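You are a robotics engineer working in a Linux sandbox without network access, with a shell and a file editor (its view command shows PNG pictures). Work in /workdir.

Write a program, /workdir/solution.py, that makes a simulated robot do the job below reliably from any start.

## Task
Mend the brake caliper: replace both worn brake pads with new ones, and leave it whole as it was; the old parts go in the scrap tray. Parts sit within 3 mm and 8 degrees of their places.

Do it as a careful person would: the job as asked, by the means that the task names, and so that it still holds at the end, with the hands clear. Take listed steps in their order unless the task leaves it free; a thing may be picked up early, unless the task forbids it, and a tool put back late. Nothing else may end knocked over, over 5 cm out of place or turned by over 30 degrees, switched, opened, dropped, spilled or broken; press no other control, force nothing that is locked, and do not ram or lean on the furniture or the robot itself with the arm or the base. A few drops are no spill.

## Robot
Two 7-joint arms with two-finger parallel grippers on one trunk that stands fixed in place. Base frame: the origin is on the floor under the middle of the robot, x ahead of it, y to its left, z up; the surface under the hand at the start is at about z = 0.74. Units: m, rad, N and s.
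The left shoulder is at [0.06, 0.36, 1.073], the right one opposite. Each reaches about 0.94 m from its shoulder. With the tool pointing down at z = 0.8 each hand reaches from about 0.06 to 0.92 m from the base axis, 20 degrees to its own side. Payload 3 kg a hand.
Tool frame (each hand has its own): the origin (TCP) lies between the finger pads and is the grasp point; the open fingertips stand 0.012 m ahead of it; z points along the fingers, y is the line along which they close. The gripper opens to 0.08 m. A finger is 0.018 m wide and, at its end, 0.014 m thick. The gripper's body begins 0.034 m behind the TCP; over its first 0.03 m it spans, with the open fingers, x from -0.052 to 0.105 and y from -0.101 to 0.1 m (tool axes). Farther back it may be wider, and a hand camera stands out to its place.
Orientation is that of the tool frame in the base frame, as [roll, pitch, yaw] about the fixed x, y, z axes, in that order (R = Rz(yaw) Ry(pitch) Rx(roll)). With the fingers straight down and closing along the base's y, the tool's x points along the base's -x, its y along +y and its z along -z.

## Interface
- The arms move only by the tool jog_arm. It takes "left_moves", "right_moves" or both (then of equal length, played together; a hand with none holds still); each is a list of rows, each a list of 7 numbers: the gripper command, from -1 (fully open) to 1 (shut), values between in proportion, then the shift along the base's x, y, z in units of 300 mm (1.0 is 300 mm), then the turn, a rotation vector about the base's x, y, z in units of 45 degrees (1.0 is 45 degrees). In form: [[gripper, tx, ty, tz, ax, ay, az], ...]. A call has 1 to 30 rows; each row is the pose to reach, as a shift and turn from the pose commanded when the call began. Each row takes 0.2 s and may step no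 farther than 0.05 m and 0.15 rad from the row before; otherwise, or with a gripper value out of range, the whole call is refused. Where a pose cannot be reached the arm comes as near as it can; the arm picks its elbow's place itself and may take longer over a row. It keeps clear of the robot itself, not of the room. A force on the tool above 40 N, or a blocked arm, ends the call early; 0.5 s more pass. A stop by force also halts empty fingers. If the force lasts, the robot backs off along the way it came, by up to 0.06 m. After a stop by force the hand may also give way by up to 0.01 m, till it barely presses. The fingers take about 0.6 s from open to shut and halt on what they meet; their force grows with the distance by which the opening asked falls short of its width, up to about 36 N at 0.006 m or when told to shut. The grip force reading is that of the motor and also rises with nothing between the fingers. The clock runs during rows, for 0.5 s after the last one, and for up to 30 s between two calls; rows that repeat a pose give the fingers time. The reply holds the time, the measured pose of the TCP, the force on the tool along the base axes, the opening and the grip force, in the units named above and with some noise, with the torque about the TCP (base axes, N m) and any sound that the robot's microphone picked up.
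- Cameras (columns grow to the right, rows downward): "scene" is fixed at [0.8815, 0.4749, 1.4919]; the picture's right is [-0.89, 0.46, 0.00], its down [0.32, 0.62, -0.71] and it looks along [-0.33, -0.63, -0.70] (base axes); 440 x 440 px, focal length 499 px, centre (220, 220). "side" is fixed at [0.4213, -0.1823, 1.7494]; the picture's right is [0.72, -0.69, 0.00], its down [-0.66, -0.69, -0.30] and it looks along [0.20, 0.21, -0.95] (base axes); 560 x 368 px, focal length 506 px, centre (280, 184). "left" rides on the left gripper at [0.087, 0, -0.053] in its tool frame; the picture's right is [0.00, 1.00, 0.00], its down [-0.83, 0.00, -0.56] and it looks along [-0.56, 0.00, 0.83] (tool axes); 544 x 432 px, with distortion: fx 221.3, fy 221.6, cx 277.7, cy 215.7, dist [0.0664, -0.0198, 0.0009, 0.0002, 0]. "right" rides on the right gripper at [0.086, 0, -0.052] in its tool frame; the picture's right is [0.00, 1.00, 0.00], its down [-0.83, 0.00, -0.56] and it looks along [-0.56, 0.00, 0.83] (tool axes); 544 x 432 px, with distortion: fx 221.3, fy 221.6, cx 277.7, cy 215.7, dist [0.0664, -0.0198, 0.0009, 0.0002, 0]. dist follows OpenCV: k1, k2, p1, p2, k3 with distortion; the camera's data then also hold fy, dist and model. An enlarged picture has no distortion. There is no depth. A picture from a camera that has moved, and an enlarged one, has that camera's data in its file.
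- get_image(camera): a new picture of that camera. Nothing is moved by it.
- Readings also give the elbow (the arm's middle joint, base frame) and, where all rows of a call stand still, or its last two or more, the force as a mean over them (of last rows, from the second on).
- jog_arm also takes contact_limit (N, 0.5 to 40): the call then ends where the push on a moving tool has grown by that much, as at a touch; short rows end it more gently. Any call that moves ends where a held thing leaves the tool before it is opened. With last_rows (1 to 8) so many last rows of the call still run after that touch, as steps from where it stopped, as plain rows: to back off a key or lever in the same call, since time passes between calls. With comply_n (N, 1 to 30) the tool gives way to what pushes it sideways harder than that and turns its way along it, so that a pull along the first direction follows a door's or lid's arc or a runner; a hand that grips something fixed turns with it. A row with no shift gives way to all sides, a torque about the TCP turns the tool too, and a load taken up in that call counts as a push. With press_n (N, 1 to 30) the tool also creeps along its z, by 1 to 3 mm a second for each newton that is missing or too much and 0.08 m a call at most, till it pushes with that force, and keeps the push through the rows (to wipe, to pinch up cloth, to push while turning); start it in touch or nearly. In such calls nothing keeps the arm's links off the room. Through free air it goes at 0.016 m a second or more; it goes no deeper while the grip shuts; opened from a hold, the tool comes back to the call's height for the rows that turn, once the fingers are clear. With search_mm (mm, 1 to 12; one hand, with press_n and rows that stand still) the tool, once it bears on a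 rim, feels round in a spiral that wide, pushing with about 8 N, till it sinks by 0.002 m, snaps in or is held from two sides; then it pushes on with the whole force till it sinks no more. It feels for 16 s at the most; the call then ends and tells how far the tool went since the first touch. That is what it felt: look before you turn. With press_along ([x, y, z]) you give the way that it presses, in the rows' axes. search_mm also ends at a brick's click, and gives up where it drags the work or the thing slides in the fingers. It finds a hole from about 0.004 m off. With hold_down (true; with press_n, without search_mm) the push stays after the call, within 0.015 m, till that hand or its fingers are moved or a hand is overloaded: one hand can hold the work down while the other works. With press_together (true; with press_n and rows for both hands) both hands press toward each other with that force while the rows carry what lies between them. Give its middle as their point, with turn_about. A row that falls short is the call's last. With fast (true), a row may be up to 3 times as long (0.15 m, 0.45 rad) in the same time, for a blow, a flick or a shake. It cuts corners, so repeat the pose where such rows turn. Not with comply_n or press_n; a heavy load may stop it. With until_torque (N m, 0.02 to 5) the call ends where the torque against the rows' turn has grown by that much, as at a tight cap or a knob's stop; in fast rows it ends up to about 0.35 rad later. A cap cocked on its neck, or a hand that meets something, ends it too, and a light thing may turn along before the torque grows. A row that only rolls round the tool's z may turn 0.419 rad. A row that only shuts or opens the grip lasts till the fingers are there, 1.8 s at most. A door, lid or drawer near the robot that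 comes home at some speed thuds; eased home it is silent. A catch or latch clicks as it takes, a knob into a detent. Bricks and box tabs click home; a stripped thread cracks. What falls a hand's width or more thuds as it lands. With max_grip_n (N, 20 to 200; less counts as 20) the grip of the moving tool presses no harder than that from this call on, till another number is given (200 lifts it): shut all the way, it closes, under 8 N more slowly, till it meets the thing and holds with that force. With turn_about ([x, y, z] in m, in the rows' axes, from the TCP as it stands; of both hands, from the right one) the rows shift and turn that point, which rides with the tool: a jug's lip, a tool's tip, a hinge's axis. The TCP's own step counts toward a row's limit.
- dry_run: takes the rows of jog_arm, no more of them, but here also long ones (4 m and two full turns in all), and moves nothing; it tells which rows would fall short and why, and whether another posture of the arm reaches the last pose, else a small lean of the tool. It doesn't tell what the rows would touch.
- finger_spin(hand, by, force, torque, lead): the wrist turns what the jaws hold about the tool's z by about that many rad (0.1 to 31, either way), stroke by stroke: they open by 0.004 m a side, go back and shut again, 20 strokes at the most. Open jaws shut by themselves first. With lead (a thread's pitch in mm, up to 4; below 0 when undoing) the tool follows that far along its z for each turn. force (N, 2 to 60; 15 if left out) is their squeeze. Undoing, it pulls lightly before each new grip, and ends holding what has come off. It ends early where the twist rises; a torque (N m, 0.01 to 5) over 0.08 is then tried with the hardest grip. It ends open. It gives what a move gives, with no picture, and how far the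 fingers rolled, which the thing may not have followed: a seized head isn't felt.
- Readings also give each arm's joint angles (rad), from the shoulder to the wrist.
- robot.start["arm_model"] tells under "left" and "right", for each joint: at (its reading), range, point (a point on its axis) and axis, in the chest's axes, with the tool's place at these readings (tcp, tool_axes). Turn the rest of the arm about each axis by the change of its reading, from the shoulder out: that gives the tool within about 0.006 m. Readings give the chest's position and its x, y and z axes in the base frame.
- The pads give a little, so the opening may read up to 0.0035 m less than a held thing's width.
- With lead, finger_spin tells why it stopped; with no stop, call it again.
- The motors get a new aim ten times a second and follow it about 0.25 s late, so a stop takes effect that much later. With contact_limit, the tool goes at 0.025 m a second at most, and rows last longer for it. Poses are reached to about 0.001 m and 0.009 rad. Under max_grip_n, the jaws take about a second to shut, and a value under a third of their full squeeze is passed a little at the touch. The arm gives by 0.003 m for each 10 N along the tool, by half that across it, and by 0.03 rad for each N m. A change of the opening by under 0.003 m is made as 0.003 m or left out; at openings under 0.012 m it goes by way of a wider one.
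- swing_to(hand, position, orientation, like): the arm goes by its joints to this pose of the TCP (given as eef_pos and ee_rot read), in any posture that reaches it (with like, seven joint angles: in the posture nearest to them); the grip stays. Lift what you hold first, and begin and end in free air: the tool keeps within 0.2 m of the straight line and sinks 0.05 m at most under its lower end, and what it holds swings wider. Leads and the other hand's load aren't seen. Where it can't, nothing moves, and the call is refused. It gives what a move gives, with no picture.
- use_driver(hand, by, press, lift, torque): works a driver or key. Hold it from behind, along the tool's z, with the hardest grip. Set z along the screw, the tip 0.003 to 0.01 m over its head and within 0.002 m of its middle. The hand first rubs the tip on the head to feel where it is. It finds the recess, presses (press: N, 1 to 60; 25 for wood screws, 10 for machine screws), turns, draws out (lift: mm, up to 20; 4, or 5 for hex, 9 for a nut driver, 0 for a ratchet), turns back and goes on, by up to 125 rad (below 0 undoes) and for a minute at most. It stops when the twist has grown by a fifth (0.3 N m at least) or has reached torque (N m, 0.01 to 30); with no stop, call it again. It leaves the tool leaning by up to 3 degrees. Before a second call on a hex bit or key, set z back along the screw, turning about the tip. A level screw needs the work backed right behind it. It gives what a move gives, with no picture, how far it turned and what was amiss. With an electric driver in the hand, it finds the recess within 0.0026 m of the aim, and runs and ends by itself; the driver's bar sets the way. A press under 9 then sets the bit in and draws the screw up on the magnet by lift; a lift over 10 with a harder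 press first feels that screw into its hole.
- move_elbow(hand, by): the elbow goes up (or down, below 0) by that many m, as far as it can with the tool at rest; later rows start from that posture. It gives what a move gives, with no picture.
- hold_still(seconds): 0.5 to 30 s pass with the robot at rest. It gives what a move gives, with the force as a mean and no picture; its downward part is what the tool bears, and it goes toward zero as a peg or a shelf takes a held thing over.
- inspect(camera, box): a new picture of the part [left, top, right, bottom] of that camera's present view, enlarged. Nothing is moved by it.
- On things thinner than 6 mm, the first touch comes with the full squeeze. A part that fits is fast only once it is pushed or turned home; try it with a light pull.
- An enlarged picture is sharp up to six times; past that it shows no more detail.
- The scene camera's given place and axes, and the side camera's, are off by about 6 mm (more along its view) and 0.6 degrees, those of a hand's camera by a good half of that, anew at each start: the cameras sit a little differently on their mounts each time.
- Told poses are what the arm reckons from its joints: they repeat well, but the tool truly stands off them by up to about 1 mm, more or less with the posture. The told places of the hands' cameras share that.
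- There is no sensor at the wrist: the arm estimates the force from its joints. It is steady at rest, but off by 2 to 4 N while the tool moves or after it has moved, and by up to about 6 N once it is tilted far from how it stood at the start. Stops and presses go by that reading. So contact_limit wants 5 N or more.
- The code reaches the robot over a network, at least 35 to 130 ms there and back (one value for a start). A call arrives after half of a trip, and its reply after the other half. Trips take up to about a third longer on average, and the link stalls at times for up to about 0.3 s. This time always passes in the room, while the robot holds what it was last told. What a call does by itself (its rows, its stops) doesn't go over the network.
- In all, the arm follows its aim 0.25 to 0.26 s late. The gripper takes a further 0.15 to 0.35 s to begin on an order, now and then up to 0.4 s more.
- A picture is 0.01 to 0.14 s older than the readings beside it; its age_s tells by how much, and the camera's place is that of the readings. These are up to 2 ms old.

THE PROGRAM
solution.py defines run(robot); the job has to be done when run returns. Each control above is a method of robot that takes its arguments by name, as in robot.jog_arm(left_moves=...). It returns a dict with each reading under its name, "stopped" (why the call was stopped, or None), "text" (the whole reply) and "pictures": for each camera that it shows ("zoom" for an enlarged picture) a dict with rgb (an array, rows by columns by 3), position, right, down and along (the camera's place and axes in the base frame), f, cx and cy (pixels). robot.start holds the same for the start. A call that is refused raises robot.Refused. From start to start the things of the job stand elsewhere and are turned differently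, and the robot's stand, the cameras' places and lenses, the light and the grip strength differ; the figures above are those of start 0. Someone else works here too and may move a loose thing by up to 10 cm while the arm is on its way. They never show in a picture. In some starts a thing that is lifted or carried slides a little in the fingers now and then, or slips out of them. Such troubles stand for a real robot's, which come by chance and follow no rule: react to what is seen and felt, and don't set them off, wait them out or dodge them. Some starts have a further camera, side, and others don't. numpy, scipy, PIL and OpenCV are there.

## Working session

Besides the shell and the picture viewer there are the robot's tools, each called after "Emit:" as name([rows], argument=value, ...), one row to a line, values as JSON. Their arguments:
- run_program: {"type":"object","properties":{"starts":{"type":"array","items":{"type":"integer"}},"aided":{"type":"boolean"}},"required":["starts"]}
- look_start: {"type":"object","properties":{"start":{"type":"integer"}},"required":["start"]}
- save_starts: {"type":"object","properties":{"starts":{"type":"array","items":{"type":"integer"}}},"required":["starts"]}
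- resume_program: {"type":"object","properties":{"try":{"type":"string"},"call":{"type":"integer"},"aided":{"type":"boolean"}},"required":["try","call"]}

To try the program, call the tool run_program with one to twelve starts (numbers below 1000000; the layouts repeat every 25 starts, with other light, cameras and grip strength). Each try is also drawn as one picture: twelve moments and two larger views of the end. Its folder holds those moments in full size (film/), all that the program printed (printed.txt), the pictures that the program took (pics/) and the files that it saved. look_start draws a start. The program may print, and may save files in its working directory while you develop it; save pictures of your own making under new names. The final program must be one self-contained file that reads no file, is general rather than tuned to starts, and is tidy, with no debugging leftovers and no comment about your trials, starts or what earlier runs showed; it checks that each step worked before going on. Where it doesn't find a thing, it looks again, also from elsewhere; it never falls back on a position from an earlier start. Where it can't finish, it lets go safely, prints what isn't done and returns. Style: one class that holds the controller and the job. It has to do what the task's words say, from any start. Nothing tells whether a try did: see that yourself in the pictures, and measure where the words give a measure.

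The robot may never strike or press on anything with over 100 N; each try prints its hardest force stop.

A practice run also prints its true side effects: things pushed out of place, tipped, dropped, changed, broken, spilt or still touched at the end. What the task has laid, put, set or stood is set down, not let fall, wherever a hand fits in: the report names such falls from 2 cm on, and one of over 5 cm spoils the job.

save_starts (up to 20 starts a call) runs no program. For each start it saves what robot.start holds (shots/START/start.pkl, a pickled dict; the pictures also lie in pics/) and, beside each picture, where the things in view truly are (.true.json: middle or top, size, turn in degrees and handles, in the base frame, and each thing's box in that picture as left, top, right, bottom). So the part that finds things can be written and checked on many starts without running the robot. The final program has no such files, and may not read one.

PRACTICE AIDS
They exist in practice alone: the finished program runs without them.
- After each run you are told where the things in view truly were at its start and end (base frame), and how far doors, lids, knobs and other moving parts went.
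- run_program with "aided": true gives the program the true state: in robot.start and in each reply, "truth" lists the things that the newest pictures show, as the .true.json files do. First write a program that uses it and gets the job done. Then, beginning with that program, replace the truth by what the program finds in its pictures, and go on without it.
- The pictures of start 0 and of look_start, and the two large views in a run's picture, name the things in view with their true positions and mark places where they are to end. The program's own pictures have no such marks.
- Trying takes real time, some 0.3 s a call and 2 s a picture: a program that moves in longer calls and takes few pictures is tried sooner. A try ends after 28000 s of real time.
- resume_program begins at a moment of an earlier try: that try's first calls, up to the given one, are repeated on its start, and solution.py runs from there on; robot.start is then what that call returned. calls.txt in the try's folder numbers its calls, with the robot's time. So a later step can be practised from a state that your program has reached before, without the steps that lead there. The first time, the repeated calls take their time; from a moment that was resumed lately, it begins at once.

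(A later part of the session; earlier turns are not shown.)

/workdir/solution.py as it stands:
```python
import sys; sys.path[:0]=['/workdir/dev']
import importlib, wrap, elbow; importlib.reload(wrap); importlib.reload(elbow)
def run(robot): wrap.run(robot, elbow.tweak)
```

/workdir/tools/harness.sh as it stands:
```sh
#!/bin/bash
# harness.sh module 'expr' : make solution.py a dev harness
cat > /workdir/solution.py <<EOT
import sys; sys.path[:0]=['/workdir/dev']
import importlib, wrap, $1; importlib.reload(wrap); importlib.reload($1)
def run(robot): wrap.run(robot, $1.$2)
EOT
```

```bash
cd /workdir; sed -n 830,1261p job.py
```

```text
        spots.sort(key=lambda spot: sampled(view, bare, apply(spot, square)).sum() < 0.9 * len(square))
        self.spring.park, self.pin.park, self.cover.park = spots[:3]

    def measure_grip(self, arm, view=None):
        """Find how the held part sits in the fingers now."""
        part = arm.held
        view = view or self.look(arm, middle_of(part, self.place_of(arm, part)), part.radius)
        guess = view.tool @ part.in_hand
        found, score = self.measure(arm, view, part, guess, (6, 1, 7, 2, 14, 2), view.tool)
        if score < part.seen + 0.15:
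            wider = self.measure(arm, view, part, guess, (14, 1.5, 14, 4, 45, 5), view.tool)
            found, score = wider if wider[1] > score + 0.03 else (found, score)
        if score < part.seen:
            raise RuntimeError(f'the {part.name} does not show in the fingers')
        part.in_hand = inv(view.tool) @ found

    def locate(self, arm, part, spread):
        """Measure a part near its last place, allowing it to lie askew if it does not show well."""
        view = self.look(arm, middle_of(part), part.radius)
        guesses = [part.pose @ stray for stray in part.strays] if part.dropped else [part.pose]

        def best_within(limits):
            results = [self.measure(arm, view, part, guess, limits, body=part.shown) for guess in guesses]
            return max(results, key=lambda result: result[1] + 0.05 * (result is results[0]))

        found, score = best_within(spread)
        if part.dropped or score < part.seen + (0 if part.seated else 0.15):
            wider = best_within(np.multiply(ASKEW, (1, 1, 1, part is not self.pin, 1, 1)))
            found, score = wider if wider[1] > max(score, part.seen) + 0.06 else (found, score)
        if score > part.seen:
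            part.pose = found
        return score > part.seen

    def examine(self, arm, part):
        """Measure a part from just behind its grip, or from above if it has to be pinched."""
        if not self.in_tray(part):
            grip = self.plan_grip(arm, part)
            above = pose(*middle_of(part) + (25, 0, 85)) @ DOWN
            arm.opening = grip.opening
            self.travel(arm, above if grip.kind == 'pinch' else grip.tool @ pose(z=-48), part.dropped)
        return self.locate(arm, part, (3, 3, 0.8, 2, 4, 4) if part.seated else (12, 12, 2, 2, 10, 20))

    def examine_tray(self, arm, tray):
        self.travel(arm, tray.pose @ pose(-10, 0, 100) @ DOWN)
        view = self.look(arm, middle_of(tray), tray.radius)
        found, score = self.measure(arm, view, tray, tray.pose, (15, 15, 1, 0, 0, 10))
        if score > tray.seen:
            tray.pose = found
        return score > tray.seen

    def confirm(self, arm, part, expected, spread, body=None):
        """Look at a part that has been let go, and note where it lies."""
        part.pose, part.shown = expected, body or part.body
        if not self.locate(arm, part, spread):
            part.dropped = True
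            raise RuntimeError(f'the {part.name} is not where it was put')

    def in_tray(self, part):
        return (part in self.worn and self.tray.pose is not None
                and (abs(apply(inv(self.tray.pose), middle_of(part))) < (55, 75, 20)).all())

    # --------------------------------------------------------------------------------- handling

    @staticmethod
    def slant(part):
        """By how much a held part is turned in the fingers, its far end toward the camera."""
        return np.degrees(np.arctan2(-part.in_hand[0, 2], -part.in_hand[2, 2]))

    def grips(self, arm, part):
        """Ways to take a part, the best first: kind, pivot, the TCP's height over it, width, opening.

        The proper grip faces forward when the part is in its seat. A new pad that lies flat in the
        clearing is taken by its shoulders, at a slant from which it can be stood on its foot. The last
        resort is a pinch across the part's top.
        """
        flat = part in self.pads and abs(roll(part.pose)) > 50
        offset = inv(arm.caliper @ CLEARING) @ part.pose
        if flat and part in self.new and norm(offset[:3, 3]) < 40 and offset[0, 2] > 0.9:
            across = part.pose @ pose(z=-4, ry=-90, rz=180 * (roll(part.pose) < 0))
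            yield 'shoulders', across @ pose(ry=47), 0, 43.5, 58
        if not flat and (part.seated or part.misses % 3 < 2):
            facing = part.pose @ pose(*part.grip, rz=heading(part.seat)) @ pose(ry=-arm.lean * (part in self.pads))
            spare = 8 * (abs(part.pose[2, 3] - self.bench - BENCH_BELOW) > 18)
            depth = part.depth + 7 * (part is self.cover and part.pose[2, 2] < 0.7)
            yield 'proper', facing, depth, part.width, min(part.opening + spare, 80)
        points = apply(part.pose, part.body.points)
        top = points[points[:, 2] > points[:, 2].max() - 10]
        outlines = [(turn, apply(pose(rz=-turn), top)) for turn in range(-90, 91, 15) if not part.seated]
        for turn, outline in sorted(outlines, key=lambda pair: np.ptp(pair[1][:, 1])):
            low, high = outline.min(0), outline.max(0)
            width = high[1] - low[1]
            if width < 70:
                yield 'pinch', pose(rz=turn) @ pose(*(low + high)[:2] / 2, high[2]), 1, width, min(width + 14, 80)

    def plan_grip(self, arm, part):
        """The best grip for which the hand has room. If there is none, the part is to be sought anew."""
        for kind, pivot, depth, width, opening in self.grips(arm, part):
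            tool = self.with_room(arm, part, pivot, pose(z=depth) @ DOWN, self.bench + 0.5, opening)
            if tool is not None:
                return SimpleNamespace(kind=kind, tool=tool, width=width, opening=opening)
        part.pose = None
        raise RuntimeError(f'there is no room to take the {part.name}')

    def grasp(self, arm, part):
        """Close the fingers on a part that has just been measured."""
        grip = self.plan_grip(arm, part)
        arm.opening, way, pinch = grip.opening, grip.tool[:3, 2], grip.kind == 'pinch'
        self.travel(arm, grip.tool @ pose(z=-40), part.dropped)
        behind = self.approach(arm, grip.tool @ pose(z=-18), way)
        self.move(arm, pose(*18 * way) @ behind, step=4, contact_limit=8)
        if (grip.tool - self.tool(arm))[:3, 3] @ way > (9 if pinch else 3.8):
            raise RuntimeError(f'the fingers met something above the {part.name}')
        arm.opening = 0
        self.move(arm, arm.aim, max_grip_n=20 if part in self.worn or grip.kind == 'shoulders' else 200)
        self.move(arm, arm.aim, hold=1)
        if self.width(arm) < 1 if pinch else abs(self.width(arm) - grip.width) > 3:
            raise RuntimeError(f'the fingers missed the {part.name}')
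        part.in_hand = inv(self.tool(arm)) @ part.pose
        if pinch and self.shift(arm, 10 * UP, step=2, contact_limit=8):
            raise RuntimeError(f'the {part.name} is caught')
        if part.shown is RACKED_PAD and part.park is None:
            for new in self.new:
                new.park = pose(*apply(part.pose, PAD_FOOT)[:2], self.bench, rz=heading(part.pose))
        arm.held, arm.held_width, arm.grip, part.seated, part.misses = part, self.width(arm), grip.kind, False, 0

    def withdraw(self, arm):
        """Take the held part clear of where it is: a threaded pin along its holes, all else upward."""
        where = self.place_of(arm, arm.held)
        x, y, z = (inv(arm.caliper @ self.pin.seat) @ where)[:3, 3]
        if arm.held is self.pin and x > -55 and np.hypot(y, z) < 5:
            self.shift(arm, -(64 + x) * arm.caliper[:3, 0], step=6)
        else:
            way = where[:3, 2] if arm.held in self.pads and where[2, 2] > 0.85 else UP
            self.shift(arm, way * np.clip(self.safe_level(arm) - arm.aim[2, 3], 0, arm.held.lift), step=7)

    def let_go(self, arm, opening, back=48):
        if arm.held:
            arm.held.pose, arm.held.shown, arm.held = self.place_of(arm, arm.held), arm.held.body, None
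        self.open_to(arm, min(opening, 80))
        self.move(arm, arm.aim @ pose(z=-back), step=15)

    def lower(self, arm, target, start=8):
        """Bring the held part down on what lies under it, which should be at the target."""
        for nudge, limit in ((0, 5), (0, 8), (-1.5, 8), (1.5, 8)):
            self.move(arm, pose(nudge, 0, start) @ target, step=20)
            self.move(arm, pose(nudge, 0, -3) @ target, step=2, contact_limit=limit)
            if self.tool(arm)[2, 3] < target[2, 3] + 3:
                return
        raise RuntimeError(f'something lies under the {arm.held.name}')

    def laying(self, arm, part, spot):
        """Tool pose that puts the held part at a spot, turned as the spot is as far as the hand has room."""
        pivot = spot @ pose(*part.grip)
        target = self.with_room(arm, part, pivot, inv(part.in_hand @ pose(*part.grip)), self.bench, arm.held_width)
        if target is None:
            raise RuntimeError(f'there is no room to put the {part.name} down')
        return target

    def resting_pose(self, part):
        """How a held part is to stand on its spot.

        If it is held askew, it is turned so that the hand leans over it from the side with more
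        room. A cover that cannot be righted in one go is stood on its end, or left on its back.
        """
        if part.park is None:
            raise RuntimeError(f'no place is known for the {part.name}')
        rest, askew = part.rests[0][1], self.slant(part)
        if part in self.new:
            leans_back = (part.park @ inv(part.in_hand))[0, 2] < 0
            return part.park @ rest @ pose(5.6 * leans_back, rz=180 * leans_back)
        tilt = 0 if part is not self.cover or abs(askew) < 100 else 93 if abs(askew) < 136 else 180
        turn = 180 * (askew > 25 and tilt < 180)
        return part.park @ pose(z=12, ry=np.sign(askew) * tilt, rz=turn) @ pose(z=-12) @ rest

    def set_aside(self, arm, part):
        """Lay a part on its spot of the bench, or stand a new pad in the rack."""
        spot, start = self.resting_pose(part), 24 if part in self.new else 8
        self.travel(arm, raised(self.laying(arm, part, spot), start + 7), part.dropped)
        self.measure_grip(arm)
        target = self.laying(arm, part, spot)
        self.lower(arm, target, start)
        self.let_go(arm, arm.held_width + 16)
        part.pose, part.near = None, spot[:3, 3]
        if abs(roll(target @ part.in_hand)) < 40:
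            self.confirm(arm, part, spot, (12, 12, 2, 2, 4, 20), part.rests[0][0])
        part.dropped = part.pose is None or abs(roll(part.pose)) > 45
        if part.dropped:
            raise RuntimeError(f'the {part.name} is not upright yet')

    def tray_spot(self, arm, part):
        self.find(arm, self.tray, self.examine_tray)
        return at_level(self.tray.pose @ pose(0, 35 * part.side), self.bench + 4)

    def tow(self, arm, part):
        """Put a pinched part down in the clearing, its top end ahead; or in the tray if it is a worn pad."""
        if part in self.worn:
            spot = self.tray_spot(arm, part)
        else:
            spot = arm.caliper @ CLEARING @ pose(rz=180 * (part in self.new and part.in_hand[0, 2] > 0))
        self.travel(arm, raised(spot @ DOWN, self.hang(arm, DOWN) + 35))
        self.move(arm, raised(spot @ DOWN, 12), step=3, contact_limit=5)
        part.near, part.dropped = spot[:3, 3], True
        self.let_go(arm, arm.held_width + 12)
        if abs(part.pose[2, 0]) < 0.98:
            part.pose = None

    def swing(self, arm, spot, hinge, tilts, depth):
        """Stand the held pad's foot on a spot and, pressing it down, turn it in the fingers about a hinge.

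        The hinge is given in the tool's frame. Tilts are pairs of angles for the pad and for the
        tool, toward the spot's -x; the first is how they meet the ground.
        """
        length = norm((apply(arm.held.in_hand, PAD_FOOT) - hinge)[::2])
        path = [spot @ pose(ry=-pad_tilt) @ pose(z=length, ry=pad_tilt - tool_tilt) @ DOWN @ pose(*-hinge)
                for pad_tilt, tool_tilt in tilts]
        self.travel(arm, raised(path[0], 40))
        self.lower(arm, raised(path[0], 1))
        for target in path[1:]:
            self.move(arm, raised(target, -depth), step=4)

    def straighten(self, arm, part, wanted):
        """Give a pad that is held askew the wanted slant in the fingers, working on the bare bench."""
        self.measure_grip(arm)
        slant, hinge = self.slant(part), apply(part.in_hand, part.grip if arm.grip == 'proper' else (0, 0, -7))
        way = np.sign(slant - wanted)
        leans = way * np.linspace(np.clip(42 - abs(slant), 0, 15), 20, 6)
        spot = arm.caliper @ CLEARING @ pose(rz=90 + 90 * way)
        self.swing(arm, spot, hinge, zip(leans, leans + np.linspace(slant, wanted, 6)), 3)
        part.in_hand = pose(*hinge, ry=wanted - slant) @ pose(*-hinge) @ part.in_hand
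        self.shift(arm, 25 * UP, step=8)
        self.measure_grip(arm)

    def scrap(self, arm, part):
        """Stand a worn pad on its edge in the tray, and let it swing down in the fingers till it almost lies."""
        spot = self.tray_spot(arm, part) @ pose(25)
        self.measure_grip(arm)
        lean = np.degrees(np.arctan2(*apply(part.in_hand, PAD_FOOT)[::2]))
        first = max(25 - lean, 15)
        tilts = (first, first + lean), (30, 22), (35, 19), (45, 12), (55, 6), (65, 0), (72, 0)
        self.swing(arm, spot, np.zeros(3), tilts, 1)
        lying, part.dropped = spot @ pose(PAD_FOOT[2], 0, 3, ry=-90) @ pose(rz=heading(part.seat)), False
        self.let_go(arm, arm.held_width + 12, 70)
        self.confirm(arm, part, lying, (14, 8, 2.5, 2, 5, 15))
        self.find(arm, self.tray, self.examine_tray)
        if not self.in_tray(part):
            raise RuntimeError(f'the {part.name} is not in the tray')

    def line_up(self, arm, part, way, distance):
        """Hold a part at a distance from its seat, and measure it and the caliper in one picture."""
        self.travel(arm, pose(*-way * distance) @ arm.caliper @ part.seat @ inv(part.in_hand))
        view = self.look(arm, middle_of(part, pose(*-way * distance / 2) @ arm.caliper @ part.seat), 65)
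        self.measure_grip(arm, view)
        found, score = self.measure(arm, view, self.caliper, arm.caliper, (1.2, 1.2, 1.2, 0, 0, 0.4))
        return found if score > self.caliper.seen else arm.caliper

    def slide_in(self, arm, part, way, entry, standoff, nudges, limit, slack):
        """Slide a part along a way to within `slack` of its seat, with a light push.

        Where it catches, it is drawn back, measured again and tried with the next nudge sideways.
        Gives the tool's pose for the part at home.
        """
        for number, nudge in enumerate(nudges):
            caliper = self.line_up(arm, part, way, standoff + 3 * number)
            home = caliper @ pose(*nudge) @ part.seat @ inv(part.in_hand)
            start = self.approach(arm, pose(*-way * entry) @ home, way)
            self.move(arm, pose(*way * (entry + 1)) @ start, step=3, contact_limit=limit)
            if (home - self.tool(arm))[:3, 3] @ way < slack:
                return caliper @ part.seat @ inv(part.in_hand)
            self.move(arm, start, step=8)
        raise RuntimeError(f'the {part.name} does not go in')

    def press_home(self, arm, way, home, overshoot, limit):
        """Push firmly toward the tool's pose at home, and tell whether the part was heard to snap in."""
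        self.shift(arm, way * ((home - self.tool(arm))[:3, 3] @ way + overshoot), step=3, contact_limit=limit)
        snapped = 'snap' in self.reply['text']
        self.move(arm, self.tool(arm))
        return snapped

    def leave_seated(self, arm, part):
        self.let_go(arm, part.opening)
        seat, part.dropped = arm.caliper @ part.seat, False
        self.confirm(arm, part, seat, (4, 3, 4, 3, 6, 4))
        if norm(middle_of(part) - middle_of(part, seat)) > 2.3 or norm(difference(part.pose, seat)[1]) > 6.5:
            raise RuntimeError(f'the {part.name} is not seated')
        part.seated = True

    def fit_pad(self, arm, part):
        """Slide the pad in where its slot leaves it most play, then set it back against the piston."""
        nudges = [(dx - 1.15 * part.side, dy, 0) for dx, dy in ((0, 0), (1, 0), (-1, 0), (0, 1.2), (0, -1.2))]
        home = self.slide_in(arm, part, -UP, 42, 60, nudges, 8, 2.5)
        self.shift(arm, UP)
        self.shift(arm, np.append((home - self.tool(arm))[:2, 3], 0))
        self.shift(arm, -2.5 * UP, step=2, contact_limit=5)
        self.let_go(arm, arm.held_width + 3.5, 5)   # opened wider, the fingertips could wedge in the slot
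        self.leave_seated(arm, part)

    def fit_spring(self, arm, part):
        """Pass the spring between the pads' tabs edge first, then level it, which spreads them."""
        caliper = self.line_up(arm, part, -UP, 32)

        def holding(x, z, tilt):
            return caliper @ pose(x, 0, z, ry=-tilt) @ inv(part.in_hand)

        self.move(arm, holding(3, 30, 38))
        self.approach(arm, holding(3, 25, 38), -UP)
        for target in (holding(2.2, 21, 38), holding(0, 17, 38), holding(0, 11, 38)):
            if self.move(arm, target, step=3, contact_limit=8):
                raise RuntimeError('the pad spring catches on a pad')
        self.move(arm, holding(0, 11, 19))
        self.move(arm, holding(0, 11, 0))
        self.lower(arm, holding(0, 0, 0))
        self.leave_seated(arm, part)

    def fit_pin(self, arm, part):
        """Thread the pin and push it home, if need be with the shut fingertips on its head."""
        way = arm.caliper[:3, 0]
        nudges = [(0, dy, dz) for dy, dz in ((0, 0), (0, 1.2), (0, -1.2), (1, 0), (-1, 0))]
        home = self.slide_in(arm, part, way, 54, 74, nudges, 10, 28)
        if not self.press_home(arm, way, home, 4, 20):
            self.let_go(arm, part.opening, 16)
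            part.pose = arm.caliper @ part.seat
            arm.opening, home = 0, part.pose @ pose(-21.2, 0, 6.5) @ DOWN
            self.move(arm, pose(*-34 * way + 16 * UP) @ home, hold=3)
            self.approach(arm, pose(*-34 * way) @ home, -UP)
            if not any(self.press_home(arm, way, home, 10, limit) for limit in (28, 34)):
                raise RuntimeError('the pad pin did not snap in')
            self.shift(arm, -6 * way)
        self.leave_seated(arm, part)

    def fit_cover(self, arm, part):
        nudges = [(dx, dy, 0) for dx, dy in ((0, 0), (1, 0), (-1, 0), (0, 1), (0, -1))]
        home = self.slide_in(arm, part, -UP, 22, 32, nudges, 8, 4)
        if not any(self.press_home(arm, -UP, home, 14 + extra, 34 + extra) for extra in (0, 3)):
            raise RuntimeError('the dust cover did not snap on')
        self.leave_seated(arm, part)

    # -------------------------------------------------------------------------------------- job

    def recover(self, arm, part):
        """After a failed step: keep what is still held, else note where it fell, and get clear."""
        arm.aim = self.tool(arm)
        self.mind_elbow(arm)
        part.misses += not arm.held
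        if arm.held and abs(self.width(arm) - arm.held_width) < 3.5:
            self.withdraw(arm)
            return
        if arm.held:
            for alike in self.new if part in self.new else [part]:
                alike.dropped = True
            part.near = middle_of(part, self.place_of(arm, part))
            places = [place for place in (part.pose, arm.caliper @ part.seat)
                      if norm((middle_of(part, place) - part.near)[:2]) < 55]
            part.pose, arm.held = places[0] if places else None, None
        self.let_go(arm, max(part.opening, arm.opening, self.width(arm) + 5 * (arm.opening == 0)), 30)

    def attempt(self, arm, part, deliver):
        """Take a part, unless it is held, and deliver it. A bad grip is changed first."""
        self.use(arm)
        if not arm.held:
            self.find(arm, part, self.examine)
            if self.in_tray(part):
                return True
            self.grasp(arm, part)
            self.withdraw(arm)
        wanted = arm.lean * (part in self.pads and arm.grip == 'proper')
        askew = abs(self.slant(part) - wanted) > 18
        if arm.grip == 'pinch':
            self.tow(arm, part)
        elif askew and part in self.new:
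            self.straighten(arm, part, wanted)
        elif (askew or arm.grip != 'proper') and deliver not in (self.set_aside, self.scrap):
            self.set_aside(arm, part)
        else:
            deliver(arm, part)
            return True
        return False

    def carry(self, arm, part, deliver):
        """Deliver a part, starting again from wherever it is when a step fails."""
        failed = False
        for _ in range(ATTEMPTS):
            try:
                if failed:
                    self.recover(arm, part)
                failed = False
                if self.attempt(arm, part, deliver):
                    return
            except self.troubles as trouble:
                print(f'{part.name}: {trouble}')
                failed = True
            if max(part.searches, self.tray.searches) >= SEARCHES:
                break
        raise RuntimeError(f'gave up on the {part.name}')

    def abandon(self, arm):
        """Set down what the arm holds, open its fingers and take it out of the way."""
        if arm.held:
            self.withdraw(arm)
            self.travel(arm, arm.caliper @ pose(-170, 90 * arm.side, 0) @ DOWN)
            self.shift(arm, -BENCH_BELOW * UP, step=3, contact_limit=6)
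        self.let_go(arm, self.width(arm) + 10)
        self.stand_by(arm)

    def repair(self, to_do):
        """Do the job, striking each step off the list once it has been checked."""
        self.survey()
        main = self.left if self.caliper.pose[1, 3] > 15 else self.right
        self.use(main)
        self.choose_parking(main)
        while to_do:
            _, arm, part, deliver = to_do[0]
            self.carry(arm or main, part, deliver)
            to_do.pop(0)
        self.stand_by(main)

    def work(self):
        to_do = [*(('take off', None, part, self.set_aside) for part in (self.cover, self.pin, self.spring)),
                 *(('scrap', self.right, part, self.scrap) for part in self.worn),
                 *(('fit', self.left, part, self.fit_pad) for part in self.new),
                 ('refit', None, self.spring, self.fit_spring), ('refit', None, self.pin, self.fit_pin),
                 ('refit', None, self.cover, self.fit_cover)]
        try:
            self.repair(to_do)
        except self.troubles as trouble:
            print(f'Stopped: {trouble}. Not done:', ', '.join(f'{verb} the {part.name}' for verb, _, part, _ in to_do))
            for arm in self.arms if self.caliper.pose is not None else ():
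                with suppress(*self.troubles):
                    self.abandon(arm)


def run(robot):
    CaliperRepair(robot).work()
```

```bash
cd /workdir; cp job.py dev/job_040.py; tools/harness.sh drops "make([5,6], modes=('path',), stop=7)"; cat solution.py; cat dev/wrap.py; cat tools/lg.sh
```

```text
import sys; sys.path[:0]=['/workdir/dev']
import importlib, wrap, drops; importlib.reload(wrap); importlib.reload(drops)
def run(robot): wrap.run(robot, drops.make([5,6], modes=('path',), stop=7))
"""development wrapper: logs calls, fits and truth; the job itself never sees the truth"""
import sys, os, pickle, traceback, importlib, time
sys.path[:0]=['/workdir']
import numpy as np, cv2
import job
importlib.reload(job)
from job import *
np.set_printoptions(precision=1,suppress=True,linewidth=250)
def six(M):
    import warnings
    with warnings.catch_warnings():
        warnings.simplefilter('ignore'); return np.r_[M[:3,3],Rotation.from_matrix(M[:3,:3]).as_euler('xyz',degrees=True)]
class Spy:
    def __init__(s,robot):
        s.r=robot; s.start=robot.start; s.Refused=robot.Refused; s.log=open('log.txt','w'); s.n=0; s.known={}; s.truth=None; s.events=[]; s.t=0
    def say(s,*a): print(*a,file=s.log,flush=True)
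    def __getattr__(s,name):
        f=getattr(s.r,name)
        def call(**kw):
            s.n+=1
            try: q=f(**kw)
            except Exception as e: s.say(s.n,name,'EXC',e); raise
            st=[fr.name for fr in traceback.extract_stack() if fr.filename.endswith('job.py')][2:]
            s.t=q.get('clock',s.t)
            if name in('jog_arm','move_elbow','swing_to'):
                h=kw.get('hand') or ('left' if 'left_moves' in kw else 'right')
                extra=[l for l in q['text'].split('\n') if l and not l.startswith(('left_','right_','clock','chest','left joints allow','right joints allow','stops so far'))]
                P=pose(*np.array(q[h+'_eef_pos'])*1000,*np.degrees(q[h+'_ee_rot']))
                s.say(s.n,'/'.join(x for x in st if x not in('move','carry','work')),h[0],'t',q['clock'],six(P@DOWN),'F',np.array(q[h+'_contact_force']),'w %.1f g %.0f'%(q[h+'_grip_width']*1000,q[h+'_finger_force']),'ey %.2f'%q[h+'_elbow'][1],' | '.join(x[:110] for x in extra))
            elif name=='dry_run':
                if 'fall short' in q['text']: s.say(s.n,'dry_run',q['text'][:150].replace('\n',' '))
            else:
                s.say(s.n,'LOOK','/'.join(st[2:]))
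                s.truth=q.get('truth')
                for t in s.truth or ():
                    if 'centre' in t and t['name']!='leaflet':
                        k=(t['name'],tuple(t['centre']),t['yaw'],t['tilt'])
                        if k not in s.known: s.say('        T',*k)
                        s.known[k]=1
            return q
        return call
def run(robot, tweak=None):
    spy=Spy(robot); fits=[]; views=[]; real=job.fit; names={id(v):k for k,v in vars(job).items() if isinstance(v,SimpleNamespace)}
    def fit(looks,guess,pivot,spread):
        F,sc=real(looks,guess,pivot,spread); v,body,others=looks[0]; nm=names.get(id(body),'fingers')
        st=[fr.name for fr in traceback.extract_stack() if fr.filename.endswith('job.py') and fr.name not in('measure','<genexpr>')]
        if not hasattr(v,'k'):
            v.k=len(views); views.append(dict(rgb=v.rgb,focal=v.focal,centre=v.centre,eye=v.eye,tool=v.tool,width=v.width,call=spy.n,truth=spy.truth))
        P,_=visible_edges(v,body,F,others)
        fits.append(dict(k=v.k,name=nm,by=st[-1],F=F,score=sc,guess=guess,pivot=pivot,spread=spread,px=project(v,apply(inv(v.eye)@F,P)),others=[(names.get(id(b)),w) for b,w in others]))
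        if st[-1]!='scan' or sc>.35: spy.say('      fit v%d'%v.k,st[-1],nm,'%.2f'%sc,six(F),'d',six(inv(pivot)@F@inv(guess)@pivot))
        return F,sc
    job.fit=fit
    def pr(*a): spy.say('PRINT',*a); print(f'[{spy.n}]',*[str(x)[:110] for x in a])
    job.print=pr
    try:
        if tweak: tweak(job,spy)
        else: job.run(spy)
    except Exception:
        spy.say(traceback.format_exc()); print(traceback.format_exc()[-500:])
    finally:
        job.fit=real; pickle.dump(dict(views=views,fits=fits),open('fits.pkl','wb'))
#!/bin/bash
# lg.sh run from to : log lines of calls from..to
awk -v a=$2 -v b=$3 '/^[0-9]+ /{n=$1} n>=a&&n<=b' /workdir/runs/$1/log.txt | grep -v "^[0-9]* LOOK" | sed -E 's/  +/ /g; s/stopped in row ([0-9]+) \((left|right) hand\): the force on the tool changed.*/TOUCH\1/; s/ ey -?[0-9.]+//' | cut -c1-${4:-170}
```

Emit:
run_program(starts=[153,160,151,158], aided=true)

```text
start 153: the program ran to its end; ended at 825 s after 495 calls; force stops 0; side effects: none; picture: runs/040_start153/film.png
truly, at the start (base frame, m): new brake pad middle [0.579, 0.209, 0.776], turned -90.0 degrees; new brake pad middle [0.579, 0.141, 0.776], turned -90.0 degrees; dust cover middle [0.605, -0.06, 0.828], turned -90.0 degrees; scrap tray top [0.595, -0.325, 0.744], turned -90.0 degrees; scrap tray middle [0.595, -0.325, 0.754], turned -90.0 degrees; yellow plug middle [0.547, -0.645, 0.746], turned -180.0 degrees; black plug middle [0.477, -0.635, 0.746], turned -180.0 degrees
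truly, at the end (base frame, m): new brake pad middle [0.598, -0.06, 0.8], turned -90.0 degrees; new brake pad middle [0.611, -0.06, 0.8], turned 90.0 degrees; pad spring middle [0.419, -0.339, 0.746], turned -90.0 degrees; pad pin middle [0.419, -0.248, 0.745], turned -90.0 degrees; dust cover middle [0.42, -0.431, 0.758], turned -90.0 degrees; worn brake pad middle [0.588, -0.36, 0.746], turned -90.0 degrees; worn brake pad middle [0.59, -0.29, 0.746], turned 90.0 degrees; scrap tray top [0.595, -0.325, 0.744], turned -90.0 degrees; scrap tray middle [0.595, -0.325, 0.754], turned -90.0 degrees; leaflet middle [0.909, -0.002, 0.873], turned -92.0 degrees; black plug middle [0.477, -0.635, 0.746], turned -180.0 degrees; blue plug middle [0.409, -0.65, 0.746], turned -180.0 degrees; yellow plug middle [0.547, -0.645, 0.746], turned -180.0 degrees
ok 5 new [187-354] at -25 198 51 > 16 235 -64 y145 t88 rPSr | stopped in row 12 (left ha
ok 6 new [354-495] at -125 139 1 > -95 108 -65 y-2 t90 rPSr

start 160: the program ran to its end; ended at 819 s after 489 calls; force stops 0; side effects: none; picture: runs/040_start160/film.png
truly, at the start (base frame, m): new brake pad middle [0.579, 0.309, 0.776], turned -90.0 degrees; new brake pad middle [0.579, 0.241, 0.776], turned -90.0 degrees; dust cover middle [0.605, 0.04, 0.828], turned -90.0 degrees; scrap tray top [0.595, -0.225, 0.744], turned -90.0 degrees; scrap tray middle [0.595, -0.225, 0.754], turned -90.0 degrees; leaflet middle [0.839, -0.014, 0.873], turned -95.0 degrees
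truly, at the end (base frame, m): new brake pad middle [0.598, 0.04, 0.8], turned -90.0 degrees; new brake pad middle [0.612, 0.04, 0.8], turned 90.0 degrees; pad spring middle [0.421, 0.32, 0.746], turned -90.0 degrees; pad pin middle [0.422, 0.228, 0.745], turned -90.0 degrees; dust cover middle [0.421, 0.41, 0.758], turned -90.0 degrees; worn brake pad middle [0.589, -0.26, 0.746], turned -91.0 degrees; worn brake pad middle [0.589, -0.191, 0.746], turned 90.0 degrees; scrap tray top [0.595, -0.225, 0.744], turned -90.0 degrees; scrap tray middle [0.595, -0.225, 0.754], turned -90.0 degrees; black plug middle [0.477, -0.535, 0.746], turned -180.0 degrees; blue plug middle [0.409, -0.55, 0.746], turned -180.0 degrees; yellow plug middle [0.547, -0.545, 0.746], turned -180.0 degrees
ok 5 new [198-353] at -102 -1 58 > -91 0 -65 y180 t90 rPSr | stopped in row 6 (left han
ok 6 new [353-487] at -124 100 2 > -92 48 -65 y2 t90 rPSr

start 151: the program ran to its end; ended at 689 s after 438 calls; force stops 0; side effects: none; picture: runs/040_start151/film.png
truly, at the start (base frame, m): new brake pad middle [0.729, 0.259, 0.776], turned -90.0 degrees; new brake pad middle [0.729, 0.191, 0.776], turned -90.0 degrees; dust cover middle [0.755, -0.01, 0.828], turned -90.0 degrees; scrap tray top [0.745, -0.275, 0.744], turned -90.0 degrees
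truly, at the end (base frame, m): new brake pad middle [0.729, 0.259, 0.776], turned -90.0 degrees; new brake pad middle [0.624, 0.017, 0.744], turned -139.0 degrees; pad spring middle [0.569, -0.289, 0.746], turned -90.0 degrees; pad pin middle [0.569, -0.202, 0.745], turned -90.0 degrees; dust cover middle [0.569, -0.38, 0.758], turned -90.0 degrees; worn brake pad middle [0.739, -0.31, 0.746], turned -90.0 degrees; worn brake pad middle [0.74, -0.24, 0.746], turned 89.0 degrees; scrap tray top [0.745, -0.275, 0.744], turned -90.0 degrees; blue plug middle [0.559, -0.6, 0.746], turned -180.0 degrees; scrap tray middle [0.745, -0.275, 0.754], turned -90.0 degrees; black plug middle [0.627, -0.585, 0.746], turned -180.0 degrees; leaflet middle [1.024, 0.036, 0.873], turned -76.0 degrees
ok 0 cover [20-70]  rr | stopped in row 10 (right h
FAILstopped in row 8 (left hand):  5 new [203-438] at -123 153 57 > -102 172 -65 y50 t90 rPSrPS | stopped in row 13 (left ha
~^^^^^^^^^^^^^^^^^^
  File "/workdir/job.py", line 1215, in carry
    if self.attempt(arm, part, deliver):
       ~~~~~~~~~~~~^^^^^^^^^^^^^^^^^^^^
  File "/workdir/job.py", line 1195, in attempt
    askew = abs(self.slant(part) - wanted) > 18
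                ~~~~~~~~~~^^^^^^
  File "/workdir/job.py", line 896, in slant
    return np.degrees(np.arctan2(-part.in_hand[0, 2], -part.in_hand[2, 2]))
                                  ~~~~~~~~~~~~^^^^^^
TypeError: 'NoneType' object is not subscriptable

start 158: the program ran to its end; ended at 600 s after 406 calls; force stops 0; side effects: none; picture: runs/040_start158/film.png
truly, at the start (base frame, m): new brake pad middle [0.729, 0.309, 0.776], turned -90.0 degrees; new brake pad middle [0.729, 0.241, 0.776], turned -90.0 degrees; dust cover middle [0.755, 0.04, 0.828], turned -90.0 degrees; scrap tray top [0.745, -0.225, 0.744], turned -90.0 degrees; scrap tray middle [0.745, -0.225, 0.754], turned -90.0 degrees
truly, at the end (base frame, m): new brake pad middle [0.749, 0.04, 0.8], turned -90.0 degrees; new brake pad middle [0.762, 0.04, 0.8], turned 90.0 degrees; dust cover middle [0.57, 0.41, 0.758], turned -90.0 degrees; worn brake pad middle [0.737, -0.259, 0.746], turned -90.0 degrees; worn brake pad middle [0.737, -0.19, 0.746], turned 90.0 degrees; scrap tray top [0.745, -0.225, 0.744], turned -90.0 degrees; blue plug middle [0.559, -0.55, 0.746], turned -180.0 degrees; black plug middle [0.627, -0.535, 0.746], turned -180.0 degrees; scrap tray middle [0.745, -0.225, 0.754], turned -90.0 degrees
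ok 5 new [196-259] at 9 0 20 > 6 0 -10 y180 t0 rr
ok 6 new [259-401] at -124 0 3 > -92 0 -66 y0 t90 rPSr
```

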